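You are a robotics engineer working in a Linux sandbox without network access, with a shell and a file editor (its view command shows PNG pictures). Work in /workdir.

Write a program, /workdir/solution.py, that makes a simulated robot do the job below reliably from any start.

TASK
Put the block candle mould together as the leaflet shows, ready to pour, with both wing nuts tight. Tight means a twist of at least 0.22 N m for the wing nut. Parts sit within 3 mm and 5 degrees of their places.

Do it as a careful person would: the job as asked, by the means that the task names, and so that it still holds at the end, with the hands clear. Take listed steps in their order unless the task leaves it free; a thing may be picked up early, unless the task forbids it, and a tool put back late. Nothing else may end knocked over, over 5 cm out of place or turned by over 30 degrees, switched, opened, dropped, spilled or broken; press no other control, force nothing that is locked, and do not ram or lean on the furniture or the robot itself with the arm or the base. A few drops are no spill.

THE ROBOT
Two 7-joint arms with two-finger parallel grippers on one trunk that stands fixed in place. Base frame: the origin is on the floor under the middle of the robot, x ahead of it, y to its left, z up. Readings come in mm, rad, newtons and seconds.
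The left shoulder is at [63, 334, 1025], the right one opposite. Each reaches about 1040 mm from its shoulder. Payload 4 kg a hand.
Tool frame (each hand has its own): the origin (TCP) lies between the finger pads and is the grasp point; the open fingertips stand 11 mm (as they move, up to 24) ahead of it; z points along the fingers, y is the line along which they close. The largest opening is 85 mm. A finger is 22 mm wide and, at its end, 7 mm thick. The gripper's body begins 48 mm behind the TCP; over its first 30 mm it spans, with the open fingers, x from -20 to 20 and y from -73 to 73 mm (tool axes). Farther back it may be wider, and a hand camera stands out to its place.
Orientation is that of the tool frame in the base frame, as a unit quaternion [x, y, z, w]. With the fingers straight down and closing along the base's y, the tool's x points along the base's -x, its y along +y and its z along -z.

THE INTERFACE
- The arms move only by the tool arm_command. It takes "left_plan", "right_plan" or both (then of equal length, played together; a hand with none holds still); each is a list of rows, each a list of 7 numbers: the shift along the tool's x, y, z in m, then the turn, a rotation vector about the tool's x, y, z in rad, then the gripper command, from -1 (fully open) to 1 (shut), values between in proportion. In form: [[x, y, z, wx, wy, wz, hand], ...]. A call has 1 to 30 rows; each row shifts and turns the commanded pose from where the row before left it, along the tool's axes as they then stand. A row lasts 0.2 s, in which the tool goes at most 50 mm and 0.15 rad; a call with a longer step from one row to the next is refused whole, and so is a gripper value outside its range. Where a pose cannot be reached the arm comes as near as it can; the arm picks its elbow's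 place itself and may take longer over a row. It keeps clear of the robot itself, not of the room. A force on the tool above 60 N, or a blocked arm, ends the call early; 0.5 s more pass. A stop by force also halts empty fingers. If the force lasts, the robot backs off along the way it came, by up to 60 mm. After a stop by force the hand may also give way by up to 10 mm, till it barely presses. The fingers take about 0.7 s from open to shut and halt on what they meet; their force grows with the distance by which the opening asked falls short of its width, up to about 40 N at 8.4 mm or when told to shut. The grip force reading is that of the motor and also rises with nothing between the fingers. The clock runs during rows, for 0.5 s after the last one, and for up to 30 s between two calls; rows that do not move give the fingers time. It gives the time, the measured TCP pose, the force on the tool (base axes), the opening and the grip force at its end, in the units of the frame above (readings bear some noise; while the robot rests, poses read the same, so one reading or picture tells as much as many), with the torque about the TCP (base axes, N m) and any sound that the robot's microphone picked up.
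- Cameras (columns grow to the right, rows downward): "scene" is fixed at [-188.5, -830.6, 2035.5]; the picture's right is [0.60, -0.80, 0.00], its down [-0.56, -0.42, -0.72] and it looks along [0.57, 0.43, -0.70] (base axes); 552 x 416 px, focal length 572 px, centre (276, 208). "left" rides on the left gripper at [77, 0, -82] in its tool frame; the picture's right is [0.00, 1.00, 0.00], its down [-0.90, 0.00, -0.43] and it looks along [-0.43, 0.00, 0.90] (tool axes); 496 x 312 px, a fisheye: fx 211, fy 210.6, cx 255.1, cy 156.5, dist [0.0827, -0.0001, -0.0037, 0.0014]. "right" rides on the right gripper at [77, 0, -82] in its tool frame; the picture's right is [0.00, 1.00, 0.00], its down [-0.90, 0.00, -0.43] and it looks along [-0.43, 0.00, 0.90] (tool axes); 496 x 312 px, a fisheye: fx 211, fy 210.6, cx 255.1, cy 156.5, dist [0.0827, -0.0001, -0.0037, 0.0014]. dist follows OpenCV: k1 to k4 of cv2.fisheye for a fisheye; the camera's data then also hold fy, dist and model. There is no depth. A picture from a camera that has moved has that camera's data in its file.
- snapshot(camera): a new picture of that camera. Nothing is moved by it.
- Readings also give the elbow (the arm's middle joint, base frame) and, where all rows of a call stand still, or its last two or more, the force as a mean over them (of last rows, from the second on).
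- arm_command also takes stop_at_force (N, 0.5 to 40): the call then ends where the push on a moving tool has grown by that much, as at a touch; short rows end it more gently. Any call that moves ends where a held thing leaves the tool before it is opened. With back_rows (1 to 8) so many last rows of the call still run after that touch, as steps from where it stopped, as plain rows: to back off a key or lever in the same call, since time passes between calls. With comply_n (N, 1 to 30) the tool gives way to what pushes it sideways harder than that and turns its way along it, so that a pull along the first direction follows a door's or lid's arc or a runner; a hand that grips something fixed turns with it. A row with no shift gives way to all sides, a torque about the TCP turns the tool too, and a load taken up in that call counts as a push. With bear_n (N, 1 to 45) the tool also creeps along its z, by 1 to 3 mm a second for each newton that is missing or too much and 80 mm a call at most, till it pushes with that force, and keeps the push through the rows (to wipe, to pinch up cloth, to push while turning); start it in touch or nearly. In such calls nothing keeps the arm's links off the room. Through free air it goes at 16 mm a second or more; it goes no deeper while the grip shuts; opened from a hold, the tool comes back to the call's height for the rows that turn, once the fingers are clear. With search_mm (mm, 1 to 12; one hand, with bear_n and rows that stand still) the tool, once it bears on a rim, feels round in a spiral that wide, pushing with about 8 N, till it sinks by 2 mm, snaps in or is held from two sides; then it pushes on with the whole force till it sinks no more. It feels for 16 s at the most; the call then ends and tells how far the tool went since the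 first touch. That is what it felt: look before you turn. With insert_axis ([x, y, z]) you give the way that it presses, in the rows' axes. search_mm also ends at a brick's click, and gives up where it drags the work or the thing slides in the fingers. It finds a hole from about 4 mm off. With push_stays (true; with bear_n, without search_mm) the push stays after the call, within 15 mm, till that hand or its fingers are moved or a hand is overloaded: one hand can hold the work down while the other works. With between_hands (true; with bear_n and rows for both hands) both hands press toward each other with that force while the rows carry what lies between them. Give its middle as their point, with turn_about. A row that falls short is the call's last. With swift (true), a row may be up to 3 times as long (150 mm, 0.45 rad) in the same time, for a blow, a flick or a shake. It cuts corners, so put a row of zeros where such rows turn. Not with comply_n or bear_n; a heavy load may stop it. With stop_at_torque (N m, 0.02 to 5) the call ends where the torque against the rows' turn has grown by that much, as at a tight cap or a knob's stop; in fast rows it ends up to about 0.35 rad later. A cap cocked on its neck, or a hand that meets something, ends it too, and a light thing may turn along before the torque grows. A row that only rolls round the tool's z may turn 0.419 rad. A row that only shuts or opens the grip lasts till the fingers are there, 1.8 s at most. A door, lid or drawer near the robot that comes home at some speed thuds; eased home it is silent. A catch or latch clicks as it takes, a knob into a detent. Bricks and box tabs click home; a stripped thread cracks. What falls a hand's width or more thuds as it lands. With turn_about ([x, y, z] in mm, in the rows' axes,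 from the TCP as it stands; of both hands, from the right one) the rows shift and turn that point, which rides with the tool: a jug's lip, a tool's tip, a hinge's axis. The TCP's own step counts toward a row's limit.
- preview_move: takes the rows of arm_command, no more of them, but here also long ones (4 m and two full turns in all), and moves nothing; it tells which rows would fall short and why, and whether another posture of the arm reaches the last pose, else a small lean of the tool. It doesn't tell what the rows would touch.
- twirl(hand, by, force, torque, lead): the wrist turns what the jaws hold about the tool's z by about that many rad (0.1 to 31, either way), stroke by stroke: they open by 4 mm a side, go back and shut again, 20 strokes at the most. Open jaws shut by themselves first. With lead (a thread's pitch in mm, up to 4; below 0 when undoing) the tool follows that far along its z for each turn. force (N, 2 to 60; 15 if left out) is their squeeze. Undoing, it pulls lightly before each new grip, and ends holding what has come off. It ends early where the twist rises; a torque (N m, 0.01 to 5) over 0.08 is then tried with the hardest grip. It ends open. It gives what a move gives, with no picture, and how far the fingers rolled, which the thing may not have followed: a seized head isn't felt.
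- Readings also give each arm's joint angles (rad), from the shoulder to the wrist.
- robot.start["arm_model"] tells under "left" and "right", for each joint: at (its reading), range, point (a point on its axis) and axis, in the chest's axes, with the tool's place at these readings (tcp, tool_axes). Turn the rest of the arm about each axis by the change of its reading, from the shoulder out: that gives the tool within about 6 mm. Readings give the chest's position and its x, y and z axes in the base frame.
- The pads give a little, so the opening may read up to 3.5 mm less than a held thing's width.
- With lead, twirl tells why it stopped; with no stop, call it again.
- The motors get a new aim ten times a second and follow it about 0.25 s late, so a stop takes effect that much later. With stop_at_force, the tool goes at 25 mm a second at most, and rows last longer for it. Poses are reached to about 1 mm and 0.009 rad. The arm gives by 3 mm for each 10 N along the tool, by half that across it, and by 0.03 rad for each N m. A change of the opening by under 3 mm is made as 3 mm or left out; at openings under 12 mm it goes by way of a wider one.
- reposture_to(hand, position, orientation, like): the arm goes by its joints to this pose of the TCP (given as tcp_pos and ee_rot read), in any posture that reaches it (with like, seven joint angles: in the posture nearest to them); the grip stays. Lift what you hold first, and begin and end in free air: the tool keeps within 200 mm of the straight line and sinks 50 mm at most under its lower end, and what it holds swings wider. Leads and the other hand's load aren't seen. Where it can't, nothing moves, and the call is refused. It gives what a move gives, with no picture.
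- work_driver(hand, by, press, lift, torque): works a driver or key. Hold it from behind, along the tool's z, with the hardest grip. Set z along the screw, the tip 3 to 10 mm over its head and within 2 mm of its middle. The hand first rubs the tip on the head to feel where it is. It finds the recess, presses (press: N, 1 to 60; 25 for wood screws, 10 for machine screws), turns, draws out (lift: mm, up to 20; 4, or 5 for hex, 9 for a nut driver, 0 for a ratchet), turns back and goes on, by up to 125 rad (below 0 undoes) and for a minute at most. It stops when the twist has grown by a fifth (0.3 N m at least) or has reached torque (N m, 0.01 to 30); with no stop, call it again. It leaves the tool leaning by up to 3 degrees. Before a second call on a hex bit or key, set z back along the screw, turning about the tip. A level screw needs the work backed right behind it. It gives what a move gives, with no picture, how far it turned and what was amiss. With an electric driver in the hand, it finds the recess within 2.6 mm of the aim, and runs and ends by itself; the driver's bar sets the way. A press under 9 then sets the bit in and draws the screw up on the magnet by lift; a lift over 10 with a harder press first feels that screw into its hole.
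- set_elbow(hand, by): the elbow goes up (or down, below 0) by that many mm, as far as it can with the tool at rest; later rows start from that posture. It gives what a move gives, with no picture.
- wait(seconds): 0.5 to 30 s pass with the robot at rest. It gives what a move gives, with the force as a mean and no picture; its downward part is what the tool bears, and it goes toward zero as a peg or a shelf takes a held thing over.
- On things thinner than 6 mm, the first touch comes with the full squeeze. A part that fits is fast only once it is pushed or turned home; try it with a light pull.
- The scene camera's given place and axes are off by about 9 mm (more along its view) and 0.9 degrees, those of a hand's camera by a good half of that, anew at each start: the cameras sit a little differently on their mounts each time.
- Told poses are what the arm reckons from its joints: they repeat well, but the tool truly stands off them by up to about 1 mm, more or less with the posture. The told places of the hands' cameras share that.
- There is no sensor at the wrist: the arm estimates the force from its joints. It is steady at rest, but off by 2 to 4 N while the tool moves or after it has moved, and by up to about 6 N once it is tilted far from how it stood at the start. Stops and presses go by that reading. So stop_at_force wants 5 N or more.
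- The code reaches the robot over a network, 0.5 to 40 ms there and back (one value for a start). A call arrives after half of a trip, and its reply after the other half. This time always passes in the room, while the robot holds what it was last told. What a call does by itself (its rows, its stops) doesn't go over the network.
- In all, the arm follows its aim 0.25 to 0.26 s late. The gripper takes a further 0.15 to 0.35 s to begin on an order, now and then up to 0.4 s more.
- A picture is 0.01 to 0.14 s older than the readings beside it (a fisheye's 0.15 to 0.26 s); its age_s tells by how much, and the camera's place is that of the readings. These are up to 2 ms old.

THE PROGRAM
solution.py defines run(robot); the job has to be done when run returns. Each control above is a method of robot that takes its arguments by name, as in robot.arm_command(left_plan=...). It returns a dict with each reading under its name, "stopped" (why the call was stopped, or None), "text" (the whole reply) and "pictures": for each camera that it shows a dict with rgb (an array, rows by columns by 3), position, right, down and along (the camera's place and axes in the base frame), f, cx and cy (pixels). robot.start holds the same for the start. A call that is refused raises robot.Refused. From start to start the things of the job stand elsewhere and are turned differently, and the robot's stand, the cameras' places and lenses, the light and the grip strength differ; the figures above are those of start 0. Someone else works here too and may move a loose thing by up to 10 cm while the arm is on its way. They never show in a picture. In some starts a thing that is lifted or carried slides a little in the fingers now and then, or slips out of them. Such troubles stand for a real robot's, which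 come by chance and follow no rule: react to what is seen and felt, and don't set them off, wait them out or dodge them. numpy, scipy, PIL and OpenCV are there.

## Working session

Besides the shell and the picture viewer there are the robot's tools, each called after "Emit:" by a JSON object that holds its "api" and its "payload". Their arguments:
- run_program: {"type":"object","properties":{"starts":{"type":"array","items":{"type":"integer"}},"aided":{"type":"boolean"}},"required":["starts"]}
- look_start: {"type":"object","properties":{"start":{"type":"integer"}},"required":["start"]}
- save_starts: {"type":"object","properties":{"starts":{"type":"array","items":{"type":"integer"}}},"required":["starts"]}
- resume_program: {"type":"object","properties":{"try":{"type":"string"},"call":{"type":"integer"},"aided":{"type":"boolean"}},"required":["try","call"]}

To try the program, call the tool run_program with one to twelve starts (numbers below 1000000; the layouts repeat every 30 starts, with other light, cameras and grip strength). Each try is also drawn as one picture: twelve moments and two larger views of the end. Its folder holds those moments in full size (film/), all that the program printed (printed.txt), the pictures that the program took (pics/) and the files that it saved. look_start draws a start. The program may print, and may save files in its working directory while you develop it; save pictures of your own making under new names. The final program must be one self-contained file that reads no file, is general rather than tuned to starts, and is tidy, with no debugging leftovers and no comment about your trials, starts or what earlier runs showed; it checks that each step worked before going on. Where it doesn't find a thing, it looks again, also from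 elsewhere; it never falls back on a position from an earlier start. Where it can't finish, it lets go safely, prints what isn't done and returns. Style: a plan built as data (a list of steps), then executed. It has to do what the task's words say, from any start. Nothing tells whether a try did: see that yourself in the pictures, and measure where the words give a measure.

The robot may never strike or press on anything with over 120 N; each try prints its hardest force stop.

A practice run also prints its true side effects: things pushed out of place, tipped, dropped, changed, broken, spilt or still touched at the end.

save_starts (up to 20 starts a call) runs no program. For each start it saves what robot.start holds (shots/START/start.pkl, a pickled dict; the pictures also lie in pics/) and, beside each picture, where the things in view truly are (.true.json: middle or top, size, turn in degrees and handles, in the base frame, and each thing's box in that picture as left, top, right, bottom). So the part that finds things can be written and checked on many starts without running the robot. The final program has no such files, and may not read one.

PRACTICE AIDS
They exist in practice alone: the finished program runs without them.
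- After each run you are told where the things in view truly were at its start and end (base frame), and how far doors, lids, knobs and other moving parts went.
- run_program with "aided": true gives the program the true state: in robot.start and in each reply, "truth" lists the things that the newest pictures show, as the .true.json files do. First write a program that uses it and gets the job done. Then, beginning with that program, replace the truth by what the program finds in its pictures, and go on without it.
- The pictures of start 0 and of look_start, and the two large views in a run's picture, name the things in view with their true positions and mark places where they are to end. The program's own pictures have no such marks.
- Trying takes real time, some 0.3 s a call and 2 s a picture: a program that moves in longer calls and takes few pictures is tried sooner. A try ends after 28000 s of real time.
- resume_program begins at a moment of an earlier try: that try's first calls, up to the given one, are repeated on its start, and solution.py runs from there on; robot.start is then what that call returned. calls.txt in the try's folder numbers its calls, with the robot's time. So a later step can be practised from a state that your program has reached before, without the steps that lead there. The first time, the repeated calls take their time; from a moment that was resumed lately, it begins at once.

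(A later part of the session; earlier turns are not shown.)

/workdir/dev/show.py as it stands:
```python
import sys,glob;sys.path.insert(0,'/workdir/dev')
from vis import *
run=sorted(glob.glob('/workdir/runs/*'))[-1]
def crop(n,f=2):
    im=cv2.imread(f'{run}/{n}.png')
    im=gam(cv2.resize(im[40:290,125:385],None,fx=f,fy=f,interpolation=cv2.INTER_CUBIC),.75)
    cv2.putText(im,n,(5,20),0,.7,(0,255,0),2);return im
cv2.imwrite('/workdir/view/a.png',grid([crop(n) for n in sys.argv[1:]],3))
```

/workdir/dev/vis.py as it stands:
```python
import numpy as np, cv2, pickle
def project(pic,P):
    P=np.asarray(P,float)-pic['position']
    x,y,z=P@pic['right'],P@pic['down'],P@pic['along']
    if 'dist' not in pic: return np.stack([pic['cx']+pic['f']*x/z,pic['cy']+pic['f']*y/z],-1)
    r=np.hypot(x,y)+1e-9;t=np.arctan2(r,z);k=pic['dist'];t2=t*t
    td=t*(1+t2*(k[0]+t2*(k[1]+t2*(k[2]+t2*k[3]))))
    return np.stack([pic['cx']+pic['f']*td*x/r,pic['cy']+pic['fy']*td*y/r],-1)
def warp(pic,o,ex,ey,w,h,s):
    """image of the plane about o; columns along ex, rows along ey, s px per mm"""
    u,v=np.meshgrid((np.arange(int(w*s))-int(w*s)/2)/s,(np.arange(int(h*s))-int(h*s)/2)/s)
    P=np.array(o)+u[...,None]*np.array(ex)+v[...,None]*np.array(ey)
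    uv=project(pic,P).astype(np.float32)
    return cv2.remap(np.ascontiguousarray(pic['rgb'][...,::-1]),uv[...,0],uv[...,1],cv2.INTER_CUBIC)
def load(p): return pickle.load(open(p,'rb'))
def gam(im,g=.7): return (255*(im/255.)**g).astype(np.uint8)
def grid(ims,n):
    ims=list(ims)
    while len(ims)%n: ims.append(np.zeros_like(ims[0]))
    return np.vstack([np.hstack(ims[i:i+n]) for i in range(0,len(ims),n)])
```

Emit:
{"api": "run_program", "payload": {"starts": [4], "aided": true}}

```text
start 4: the program crashed; ended at 88 s after 77 calls; force stops 0; side effects: none; picture: runs/009_start4/film.png
truly, at the start (base frame, mm): mould base middle [617.0, -214.0, 967.0], turned -74.0 degrees; mould seal middle [665.0, -46.0, 906.0], turned -88.0 degrees; mould half middle [683.0, 57.0, 945.0], turned -67.0 degrees; mould half middle [569.0, 157.0, 945.0], turned 102.0 degrees; wide clamp band middle [571.0, -14.0, 907.0], turned -107.0 degrees; narrow clamp band middle [558.0, 77.0, 907.0], turned -73.0 degrees; mould bridge middle [577.0, -455.0, 921.0], turned -91.0 degrees; wick pin middle [717.0, -407.0, 968.0], turned -91.0 degrees; filling funnel middle [717.0, -497.0, 963.0], turned -91.0 degrees; wing nut middle [643.0, -411.0, 918.0], turned -99.0 degrees; wing nut middle [641.0, -501.0, 918.0], turned -83.0 degrees; leaflet middle [826.0, 54.0, 1033.0], turned -90.0 degrees
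truly, at the end (base frame, mm): mould base middle [617.0, -214.0, 967.0], turned -74.0 degrees; mould seal middle [691.0, -91.0, 906.0], turned -86.0 degrees; mould half middle [683.0, 57.0, 945.0], turned -67.0 degrees; mould half middle [569.0, 157.0, 945.0], turned 102.0 degrees; wide clamp band middle [571.0, -14.0, 907.0], turned -107.0 degrees; narrow clamp band middle [558.0, 77.0, 907.0], turned -73.0 degrees; mould bridge middle [577.0, -455.0, 921.0], turned -91.0 degrees; wick pin middle [717.0, -407.0, 968.0], turned -91.0 degrees; filling funnel middle [717.0, -497.0, 963.0], turned -91.0 degrees; wing nut middle [643.0, -411.0, 918.0], turned -99.0 degrees; wing nut middle [641.0, -501.0, 918.0], turned -83.0 degrees; leaflet middle [826.0, 54.0, 1033.0], turned -90.0 degrees; top black chest drawer middle [649.0, -190.0, 765.0], slid to 0.0 (shut 0.0, open 353.0)
truly, parts that move: top black chest drawer slides from 0 (shut) to 353 (open) mm: 0 at the start, 0 to 0 on the way, 0 at the end; second black chest drawer slides from 0 (shut) to 353 (open) mm: 0 at the start, 0 to 0 on the way, 0 at the end
.9] []
   TRUE mould seal [691.0, -91.0, 906.0] -86.0 0 [900.0, 912.0]
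grip 72 -> 72.0 0.0 [ 1.4 -0.4  0.8]
right move [ 610.6 -216.2  973.5] err [-0.2  0.3  0.4] [-0.18 -0.15 -0.36] f [1.1 0.  0.2] w 72.0 t 46.0 []
   TRUE mould seal [691.0, -91.0, 906.0] -86.0 0 [900.0, 912.0]
grip 55 -> 55.2 0.1 [ 1.  -0.1  0.1]
right move [ 613.2 -215.4  967.6] err [ 0.3 -0.5  0.1] [-0.16 -0.19  0.26] f [ 0.8  0.6 -0.1] w 55.2 t 48.9 []
  fine 5 [-0.39 -0.53  0.45]
seated at 50.55030482322695
  probe 66.8:0.1 65.7:0.1 64.6:0.2 63.6:0.3 62.5:0.6 61.2:-0.3 60.3:0.5 59.4:0.5 58.0:0.2 57.1:0.1 56.1:-0.2 55.9:0.0 54.9:0.2 53.9:0.2 52.9:0.3 51.7:-0.2 50.8:-0.2 49.7:-0.1 48.4:-0.1 47.7:-0.2 46.5:-0.4 45.6:-0.2 44.4:-0.3 43.5:0.0 f [ 1.7 -0.1  0.4] []
right move [ 613.2 -215.4  980.6] err [0.3 0.  0.9] [ 0.08 -0.   -0.13] f [ 0.9 -0.4  0. ] w 55.2 t 81.9 []
   TRUE mould seal [691.0, -91.0, 906.0] -86.0 0 [900.0, 912.0]
right move [ 613.5 -215.4 1140. ] err [-0.4 -0.1 -0.9] [-0.08  0.1  -0.14] f [1.5 0.2 0.1] w 50.1 t 83.3 []
right move [ 685.    54.2 1140. ] err [-16.6 -61.5  -1.4] [  3.66  -1.58 -22.38] f [ 0.6 -0.1 -0.1] w 50.1 t 86.8 []
right move [ 685.    54.2 1029.7] err [-16.  -56.8 100.7] [  3.73  -1.52 -20.71] f [0.5 0.5 0. ] w 50.1 t 87.5 []
Traceback (most recent call last):
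  File "solution.py", line 99, in run
    pick(A,pose(x,y,900,yaw)@G,36,50,20,f'half{k}',1140)
    ~~~~^^^^^^^^^^^^^^^^^^^^^^^^^^^^^^^^^^^^^^^^^^^^^^^^
  File "solution.py", line 77, in pick
    A.move([*A.p[:2],max(A.p[2],up)]);A.move([*M[:2,3],up],M[:3,:3]);fine(A,M,35);shot(A,name+'_pre');go(A,M,0,step=10);A.grip(sq);go(A,M,30,step=10);shot(A,name+'_held');A.move([*A.p[:2],up])
                                                                     ~~~~^^^^^^^^
  File "solution.py", line 65, in fine
    a.send([[*(a.R.T@e/1000*.7),*(r*.7),a.g],[0,0,0,0,0,0,a.g]])
    ~~~~~~^^^^^^^^^^^^^^^^^^^^^^^^^^^^^^^^^^^^^^^^^^^^^^^^^^^^^^
  File "solution.py", line 28, in send
    d=s.r.arm_command(**{s.side+'_plan':rows[i:i+30]},**kw);s.take(d)
Refused: row 1 steps farther than a row can; nothing moved
```

```bash
cd /workdir; grep -v " move " $(ls -d runs/* | tail -1)/printed.txt | cut -c1-330; python3 dev/show.py half0_pre half0_over half1_over half1_done wide_over wide_done narrow_done bridge_over bridge_done
```

```text
  fine 1 [ 0.28 -0.19  0.36]
grip 61 -> 62.7 6.6 [-4.7 -4.7 14. ]
  fine 3 [-0.06  0.34 -0.34]
  probe 56.5:0.5 55.6:0.4 54.5:0.3 53.5:0.4 52.5:0.8 51.5:0.5 50.3:0.5 49.5:0.8 48.3:0.7 47.4:1.1 f [ 1.4 -0.4  0.9] []
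   TRUE mould seal [691.0, -91.0, 906.0] -86.0 0 [900.0, 912.0]
grip 72 -> 72.0 0.0 [ 1.4 -0.4  0.8]
   TRUE mould seal [691.0, -91.0, 906.0] -86.0 0 [900.0, 912.0]
grip 55 -> 55.2 0.1 [ 1.  -0.1  0.1]
  fine 5 [-0.39 -0.53  0.45]
seated at 50.55030482322695
  probe 66.8:0.1 65.7:0.1 64.6:0.2 63.6:0.3 62.5:0.6 61.2:-0.3 60.3:0.5 59.4:0.5 58.0:0.2 57.1:0.1 56.1:-0.2 55.9:0.0 54.9:0.2 53.9:0.2 52.9:0.3 51.7:-0.2 50.8:-0.2 49.7:-0.1 48.4:-0.1 47.7:-0.2 46.5:-0.4 45.6:-0.2 44.4:-0.3 43.5:0.0 f [ 1.7 -0.1  0.4] []
   TRUE mould seal [691.0, -91.0, 906.0] -86.0 0 [900.0, 912.0]
Traceback (most recent call last):
  File "solution.py", line 99, in run
    pick(A,pose(x,y,900,yaw)@G,36,50,20,f'half{k}',1140)
    ~~~~^^^^^^^^^^^^^^^^^^^^^^^^^^^^^^^^^^^^^^^^^^^^^^^^
  File "solution.py", line 77, in pick
    A.move([*A.p[:2],max(A.p[2],up)]);A.move([*M[:2,3],up],M[:3,:3]);fine(A,M,35);shot(A,name+'_pre');go(A,M,0,step=10);A.grip(sq);go(A,M,30,step=10);shot(A,name+'_held');A.move([*A.p[:2],up])
                                                                     ~~~~^^^^^^^^
  File "solution.py", line 65, in fine
    a.send([[*(a.R.T@e/1000*.7),*(r*.7),a.g],[0,0,0,0,0,0,a.g]])
    ~~~~~~^^^^^^^^^^^^^^^^^^^^^^^^^^^^^^^^^^^^^^^^^^^^^^^^^^^^^^
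  File "solution.py", line 28, in send
    d=s.r.arm_command(**{s.side+'_plan':rows[i:i+30]},**kw);s.take(d)
Refused: row 1 steps farther than a row can; nothing moved[ WARN:0@0.010] global loadsave.cpp:275 findDecoder imread_('/workdir/runs/009_start4/half0_pre.png'): can't open/read file: check file path/integrity
Traceback (most recent call last):
  File "/workdir/dev/show.py", line 8, in <module>
    cv2.imwrite('/workdir/view/a.png',grid([crop(n) for n in sys.argv[1:]],3))
                                            ~~~~^^^
  File "/workdir/dev/show.py", line 6, in crop
    im=gam(cv2.resize(im[40:290,125:385],None,fx=f,fy=f,interpolation=cv2.INTER_CUBIC),.75)
                      ~~^^^^^^^^^^^^^^^^
TypeError: 'NoneType' object is not subscriptable
```

View /workdir/view/a.png

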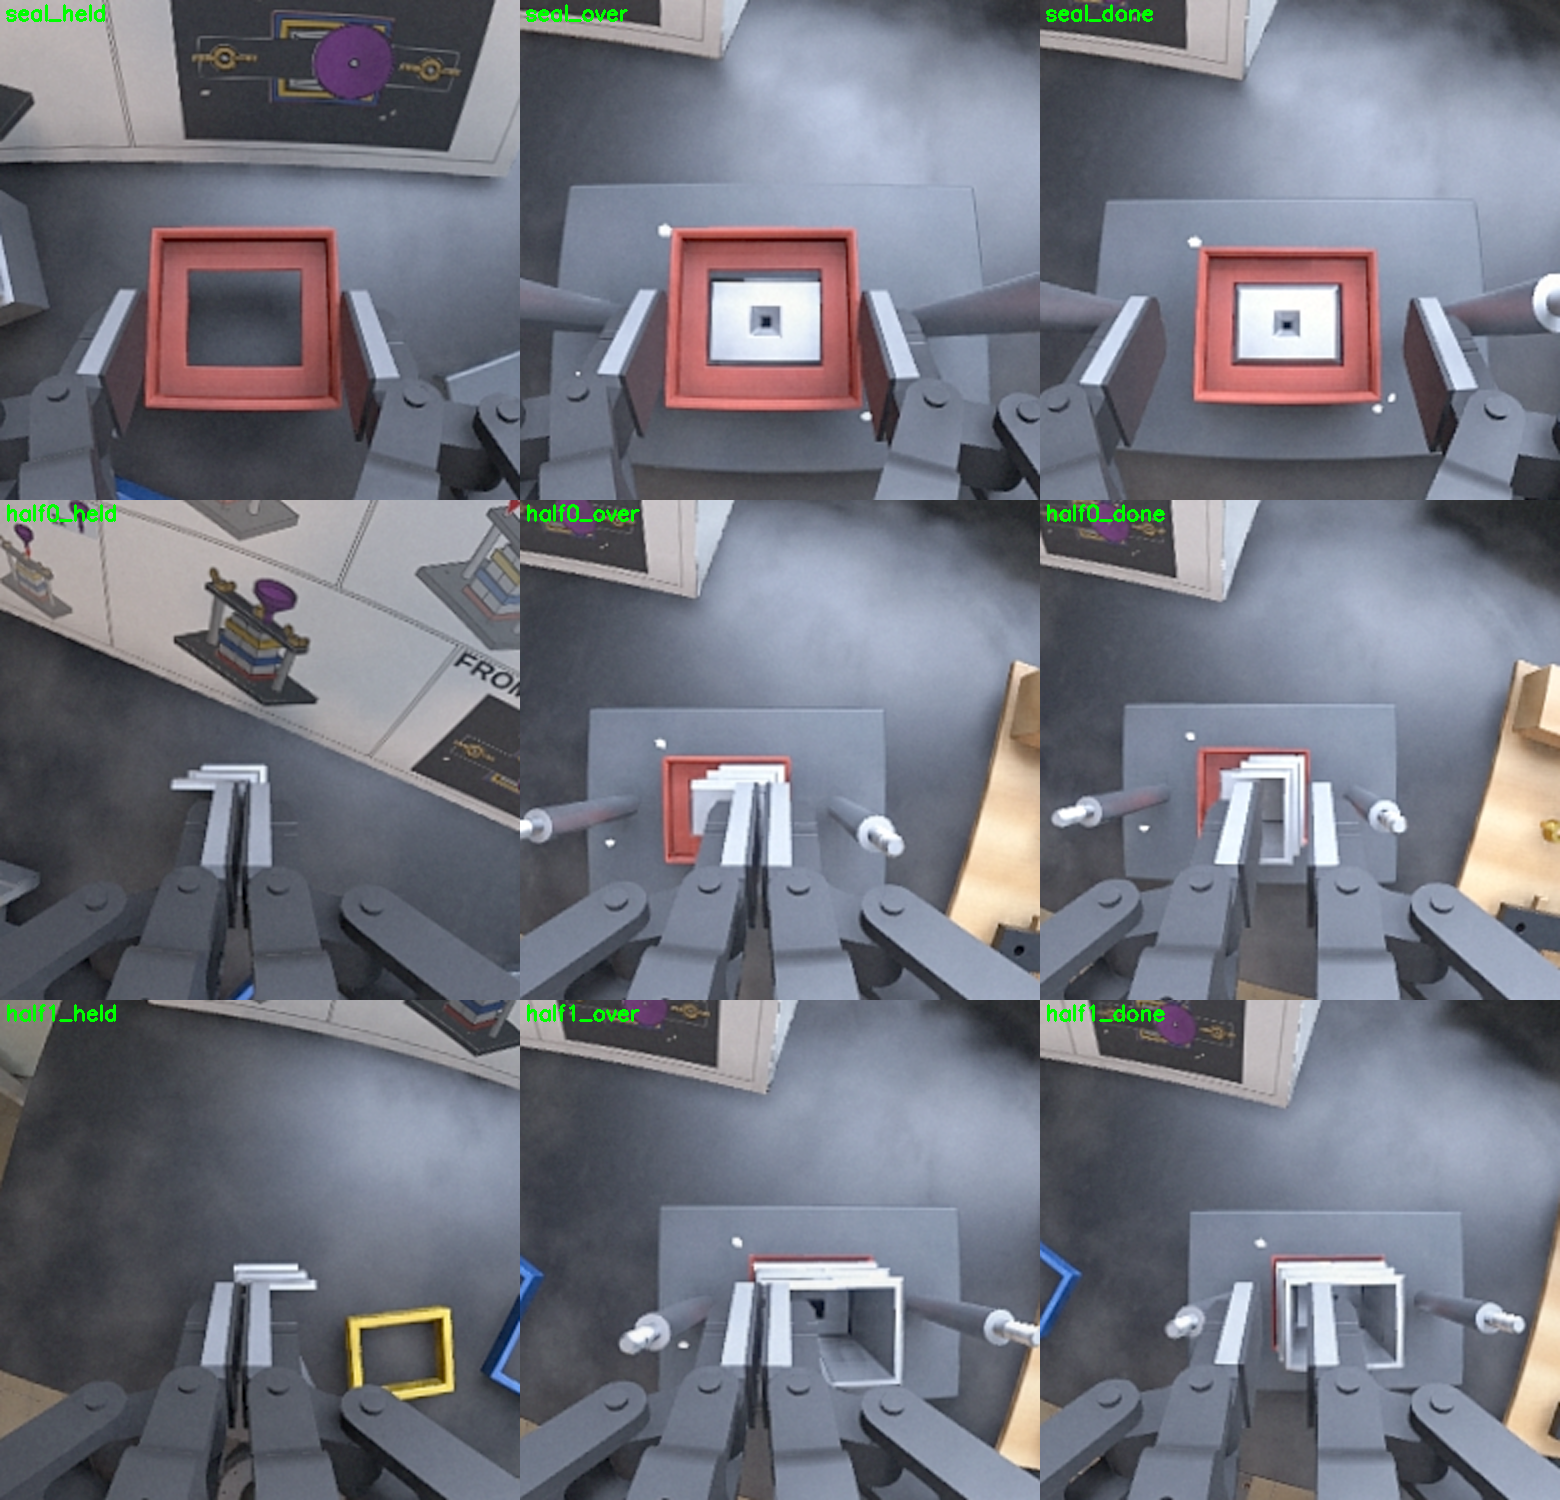

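```bash
cd /workdir; ls; ls dev runs; cat dev/lib0.py
```

```text
dev
pics
runs
shots
solution.py
start0
view
dev:
e1.py
e2.py
e3.py
e4.py
e5.py
e6.py
fit0.py
kin.py
lib0.py
m1.py
m2.py
m3.py
meas.py
par0.pkl
par1.pkl
par2.pkl
plot.py
show.py
summ.py
summ2.py
vis.py

runs:
003_start4
004_start4
005_start4
006_start4
007_start4
008_start4
009_start4
import numpy as np, pickle, cv2
from scipy.spatial.transform import Rotation as Rot
DOWN=np.array([[-1.,0,0],[0,1,0],[0,0,-1]])
CAMP=np.array([77.,0,-82])
def rz(d): return Rot.from_euler('z',d,degrees=True).as_matrix()
def ry(d): return Rot.from_euler('y',d,degrees=True).as_matrix()
def rx(d): return Rot.from_euler('x',d,degrees=True).as_matrix()
def down(yaw=0,pitch=0,roll=0): return rz(yaw)@ry(-pitch)@rx(roll)@DOWN
class Arm:
    def __init__(s,robot,side):
        s.r=robot;s.side=side;s.g=-1.;s.take(robot.start);s.n=0
        w=robot.start[side+'_grip_width']
        if w<84: s.g=1. if robot.start[side+'_grasp_force']>5 else 1-2*w/85
    def take(s,d):
        s.d=d;s.p=np.array(d[s.side+'_tcp_pos'],float);s.R=Rot.from_quat(d[s.side+'_ee_rot']).as_matrix()
        s.f=np.array(d[s.side+'_force']);s.w=d[s.side+'_grip_width'];s.t=np.array(d[s.side+'_ft_torque'])
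    def rows(s,p,R,step=40,turn=.12,p0=None,R0=None):
        p0=s.p if p0 is None else p0; R0=s.R if R0 is None else R0
        p=np.array(p,float);rv=Rot.from_matrix(R0.T@R).as_rotvec()
        n=int(max(1,np.ceil(np.linalg.norm(p-p0)/step),np.ceil(np.linalg.norm(rv)/turn)))
        out=[]
        for i in range(n):
            Ri=R0@Rot.from_rotvec(rv*i/n).as_matrix()
            out.append([*(Ri.T@(p-p0)/n/1000),*(rv/n),s.g])
        return [[float(v) for v in r] for r in out]
    def send(s,rows,**kw):
        for i in range(0,len(rows),30):
            d=s.r.arm_command(**{s.side+'_plan':rows[i:i+30]},**kw);s.take(d)
            if d['stopped']: print('STOP',d['stopped']);break
        return d
    def move(s,p,R=None,step=40,turn=.12,**kw):
        R=s.R if R is None else R
        d=s.send(s.rows(p,R,step,turn),**kw)
        print(s.side,'move',np.round(p,1),'err',np.round(s.p-p,1),np.round(np.degrees(Rot.from_matrix(s.R@R.T).as_rotvec()),2),'f',s.f,'w',s.w,'t',d['clock'],list(d.get('pictures',{})))
        return d
    def grip(s,w,n=1):
        s.g=float(np.clip(1-2*w/85,-1,1));d=s.send([[0,0,0,0,0,0,s.g]]*n)
        print('grip',w,'->',s.w,d[s.side+'_grasp_force'],s.f);return d
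    def snap(s,name):
        d=s.r.snapshot(camera=s.side);pic=d['pictures'][s.side]
        pickle.dump(dict(pic=pic,p=s.p,R=s.R,w=s.w,truth=d.get('truth'),side=s.side),open(name+'.pkl','wb'))
        cv2.imwrite(name+'.png',pic['rgb'][...,::-1]);return pic
    def campose(s,target,dist,R,up=12):
        a=np.radians(25.5-up);al=R@np.array([-np.sin(a),0,np.cos(a)])
        return np.array(target)-al*dist-R@CAMP
def truth(d):
    t=d['truth']
    return t['things'] if isinstance(t,dict) else t
def Tm(p=(0,0,0),R=np.eye(3)):
    M=np.eye(4);M[:3,:3]=R;M[:3,3]=p;return M
def tip(w): return 11+np.sqrt(57.5**2-(w/2-5.7)**2)-44
def rep(a,p,R,like):
    d=a.r.reposture_to(hand=a.side,position=[float(v) for v in p],orientation=Rot.from_matrix(R).as_quat().tolist(),like=like);a.take(d)
def go(a,M,dz=0,**kw): return a.move(M[:3,3]+[0,0,dz],M[:3,:3],**kw)
def front(p): return rz(270)@ry(p)@DOWN
def shot(a,n): a.r.wait(seconds=.5);a.snap(n)
def show(d,names):
    for t in d.get('truth') or []:
        if any(n in t['name'] for n in names): print('   TRUE',t['name'],t['centre'],t['yaw'],t['tilt'],t['foot_top_z'])
def fine(a,M,dz=0,tol=.35):
    go(a,M,dz)
    for i in range(6):
        e=M[:3,3]+[0,0,dz]-a.p;r=Rot.from_matrix(a.R.T@M[:3,:3]).as_rotvec()
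        if np.linalg.norm(e[:2])<tol and np.linalg.norm(r)<.005: break
        a.send([[*(a.R.T@e/1000*.7),*(r*.7),a.g],[0,0,0,0,0,0,a.g]])
    print('  fine',i,np.round(e,2))
def lower(a,dist,f=6,step=2,**kw):
    n=int(np.ceil(dist/step));p0=a.p
    d=a.send([[*(a.R.T@[0,0,-dist/n/1000]),0,0,0,a.g]]*n,stop_at_force=f,**kw)
    print('  lower',dist,'went',np.round(a.p-p0,1),'f',a.f,a.t);return d
def pose(x,y,z,yaw): return Tm((x,y,z),rz(yaw))
def ring_grasp(w,p,y0,z0=1.5):
    R=front(p);return Tm(np.array([0,y0,z0])-R@[-11,0,tip(w)],R)
BASE=pose(617.6,-214.2,900,-74.3)
def pick(A,M,w,op,sq,name,up=1090):
    A.g=1-2*op/85
    A.move([*A.p[:2],max(A.p[2],up)]);A.move([*M[:2,3],up],M[:3,:3]);fine(A,M,35);shot(A,name+'_pre');go(A,M,0,step=10);A.grip(sq);go(A,M,30,step=10);shot(A,name+'_held');A.move([*A.p[:2],up])
def probe(a,n,step=1.,fmax=20):
    out=[];f0=a.f[2]
    for i in range(n):
        a.send([[*(a.R.T@[0,0,-step/1000]),0,0,0,a.g]]+[[0,0,0,0,0,0,a.g]]*2)
        out.append(f'{a.p[2]-900:.1f}:{a.f[2]-f0:.1f}')
        if a.f[2]-f0>fmax: break
    print('  probe',' '.join(out),'f',a.f, [l for l in a.d['text'].split('\n') if 'sound' in l or 'hear' in l])
def tr(robot,names): show(robot.snapshot(camera='right'),names)
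def side(p): return rz(0)@ry(p)@DOWN
```

```bash
cd /workdir; cat dev/e6.py; cat runs/009_start4/printed.txt | head -80; ls runs/009_start4; cat dev/show.py
```

```text
def run(robot):
    L=Arm(robot,'left');A=Arm(robot,'right')
    L.move([400,450,1200],down())
    rep(A,[450,-330,1150],down(180),[0,.5,0,1,0,1.6,0])
    G=ring_grasp(64,40,-4)
    pick(A,pose(665.3,-45.6,900,-87.7)@G,64,76,61,'seal')
    M=BASE@Tm((0,0,16))@G
    A.move([*M[:2,3],1090],M[:3,:3]);fine(A,M,19);shot(A,'seal_over')
    probe(A,10,1,5);shot(A,'seal_down');tr(robot,['seal']);A.grip(72);go(A,M,35);shot(A,'seal_done');tr(robot,['seal'])
    A.grip(55);P=BASE@Tm((0,0,28))@ring_grasp(55,40,0,0);fine(A,P,17);print('seated at',P[2,3]-900);probe(A,24,1,20);go(A,P,30);tr(robot,['seal'])
    for k,(x,y,yaw,s) in enumerate([(677.7,71.1,-66.7,1),(571.8,143.6,102.4-180,-1)]):
        R=side(25 if s>0 else 20);G=Tm(np.array([s*12,0,90-9])-R@[0,0,tip(36)-8],R)
        pick(A,pose(x,y,900,yaw)@G,36,50,20,f'half{k}',1140)
        M=BASE@Tm((0,0,20))@G
        A.move([*M[:2,3],1140],M[:3,:3]);go(A,M,40);fine(A,M,15);shot(A,f'half{k}_over');print(A.d['right_joint angles'])
        print('seated at',M[2,3]-900);probe(A,12,1.5,10);shot(A,f'half{k}_down');A.grip(46);go(A,M,40);shot(A,f'half{k}_done');tr(robot,['half','seal','base'])
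    for n,(x,y,yaw),w,z in [('wide',(571.3,-14.3,-107.4),61.6,48),('narrow',(557.8,77.6,-72.6),55.6,82)]:
        G=ring_grasp(w,40,-6)
        pick(A,pose(x,y,900,yaw)@G,w,w+12,w-10,n,1100)
        M=BASE@Tm((0,0,z))@G
        A.move([*M[:2,3],1100],M[:3,:3]);fine(A,M,114-z);shot(A,n+'_over');print(A.d['right_joint angles'])
        lower(A,114-z-36 if z<60 else 3);print('seated at',M[2,3]-900);probe(A,22,2,20);shot(A,n+'_down');A.grip(w+8);go(A,M,125-z);shot(A,n+'_done');tr(robot,['band','half','base'])
    R=side(0);G=Tm(np.array([0,0,1.5-0+tip(24)]),R)
    pick(A,pose(577.5,-455,916,-90.8)@G,24,40,10,'bridge',1100)
    M=BASE@Tm((0,0,110))@G
    A.move([*M[:2,3],1100],M[:3,:3]);fine(A,M,26);shot(A,'bridge_over');print('seated at',M[2,3]-900);probe(A,22,1.5,15);shot(A,'bridge_down');A.grip(34);go(A,M,50);shot(A,'bridge_done');tr(robot,['bridge','base'])
left move [ 400  450 1200] err [-0.4 -0.9  0.2] [0. 0. 0.] f [-0.1 -0.8 -1. ] w 85.1 t 4.3 []
right move [ 449.9 -330.  1150.3] err [0. 0. 0.] [-0.    0.12 -0.57] f [-0.3 -0.3  0. ] w 76.4 t 13.3 []
right move [ 658.1  -45.9 1090. ] err [-0.4  0.5  0.4] [-0.1  -0.13 -0.02] f [-0.1 -0.1  1.1] w 76.4 t 15.6 []
right move [658.1 -45.9 957.5] err [ 0.2 -0.2  0.1] [ 0.02 -0.39  0.02] f [1.  0.  0.7] w 76.4 t 16.9 []
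  fine 1 [ 0.28 -0.19  0.36]
right move [658.1 -45.9 922.5] err [ 1.  -0.   5.8] [-0.24 -0.14  0.05] f [ 0.4 -1.8  8.9] w 77.3 t 20.2 []
grip 61 -> 62.7 6.6 [-4.7 -4.7 14. ]
right move [658.1 -45.9 952.5] err [ 0.6  3.4 -9. ] [0.71 0.5  0.4 ] f [ 0.4  0.2 -0.4] w 61.3 t 22.6 []
right move [ 658.7  -42.5 1090. ] err [ 0.1 -0.5 -0.2] [0. 0. 0.] f [-0.1 -0.9 -0.6] w 61.3 t 25.1 []
right move [ 610.6 -216.2 1090. ] err [ 0.5  0.5 -0.1] [ 0.2  -0.39  0.38] f [-0.2 -0.4  1. ] w 61.3 t 26.8 []
right move [ 610.6 -216.2  957.5] err [-0.6  0.3 -0.2] [-0.16  0.22 -0.22] f [ 0.8 -1.3  1.1] w 61.3 t 28.1 []
  fine 3 [-0.06  0.34 -0.34]
  probe 56.5:0.5 55.6:0.4 54.5:0.3 53.5:0.4 52.5:0.8 51.5:0.5 50.3:0.5 49.5:0.8 48.3:0.7 47.4:1.1 f [ 1.4 -0.4  0.9] []
   TRUE mould seal [691.0, -91.0, 906.0] -86.0 0 [900.0, 912.0]
grip 72 -> 72.0 0.0 [ 1.4 -0.4  0.8]
right move [ 610.6 -216.2  973.5] err [-0.2  0.3  0.4] [-0.18 -0.15 -0.36] f [1.1 0.  0.2] w 72.0 t 46.0 []
   TRUE mould seal [691.0, -91.0, 906.0] -86.0 0 [900.0, 912.0]
grip 55 -> 55.2 0.1 [ 1.  -0.1  0.1]
right move [ 613.2 -215.4  967.6] err [ 0.3 -0.5  0.1] [-0.16 -0.19  0.26] f [ 0.8  0.6 -0.1] w 55.2 t 48.9 []
  fine 5 [-0.39 -0.53  0.45]
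seated at 50.55030482322695
  probe 66.8:0.1 65.7:0.1 64.6:0.2 63.6:0.3 62.5:0.6 61.2:-0.3 60.3:0.5 59.4:0.5 58.0:0.2 57.1:0.1 56.1:-0.2 55.9:0.0 54.9:0.2 53.9:0.2 52.9:0.3 51.7:-0.2 50.8:-0.2 49.7:-0.1 48.4:-0.1 47.7:-0.2 46.5:-0.4 45.6:-0.2 44.4:-0.3 43.5:0.0 f [ 1.7 -0.1  0.4] []
right move [ 613.2 -215.4  980.6] err [0.3 0.  0.9] [ 0.08 -0.   -0.13] f [ 0.9 -0.4  0. ] w 55.2 t 81.9 []
   TRUE mould seal [691.0, -91.0, 906.0] -86.0 0 [900.0, 912.0]
right move [ 613.5 -215.4 1140. ] err [-0.4 -0.1 -0.9] [-0.08  0.1  -0.14] f [1.5 0.2 0.1] w 50.1 t 83.3 []
right move [ 685.    54.2 1140. ] err [-16.6 -61.5  -1.4] [  3.66  -1.58 -22.38] f [ 0.6 -0.1 -0.1] w 50.1 t 86.8 []
right move [ 685.    54.2 1029.7] err [-16.  -56.8 100.7] [  3.73  -1.52 -20.71] f [0.5 0.5 0. ] w 50.1 t 87.5 []
Traceback (most recent call last):
  File "solution.py", line 99, in run
    pick(A,pose(x,y,900,yaw)@G,36,50,20,f'half{k}',1140)
    ~~~~^^^^^^^^^^^^^^^^^^^^^^^^^^^^^^^^^^^^^^^^^^^^^^^^
  File "solution.py", line 77, in pick
    A.move([*A.p[:2],max(A.p[2],up)]);A.move([*M[:2,3],up],M[:3,:3]);fine(A,M,35);shot(A,name+'_pre');go(A,M,0,step=10);A.grip(sq);go(A,M,30,step=10);shot(A,name+'_held');A.move([*A.p[:2],up])
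                                                                     ~~~~^^^^^^^^
  File "solution.py", line 65, in fine
    a.send([[*(a.R.T@e/1000*.7),*(r*.7),a.g],[0,0,0,0,0,0,a.g]])
    ~~~~~~^^^^^^^^^^^^^^^^^^^^^^^^^^^^^^^^^^^^^^^^^^^^^^^^^^^^^^
  File "solution.py", line 28, in send
    d=s.r.arm_command(**{s.side+'_plan':rows[i:i+30]},**kw);s.take(d)
Refused: row 1 steps farther than a row can; nothing moved
calls.txt
film
film.png
pics
printed.txt
seal_done.pkl
seal_done.png
seal_down.pkl
seal_down.png
seal_held.pkl
seal_held.png
seal_over.pkl
seal_over.png
seal_pre.pkl
seal_pre.png
solution.py
import sys,glob;sys.path.insert(0,'/workdir/dev')
from vis import *
run=sorted(glob.glob('/workdir/runs/*'))[-1]
def crop(n,f=2):
    im=cv2.imread(f'{run}/{n}.png')
    im=gam(cv2.resize(im[40:290,125:385],None,fx=f,fy=f,interpolation=cv2.INTER_CUBIC),.75)
    cv2.putText(im,n,(5,20),0,.7,(0,255,0),2);return im
cv2.imwrite('/workdir/view/a.png',grid([crop(n) for n in sys.argv[1:]],3))
```

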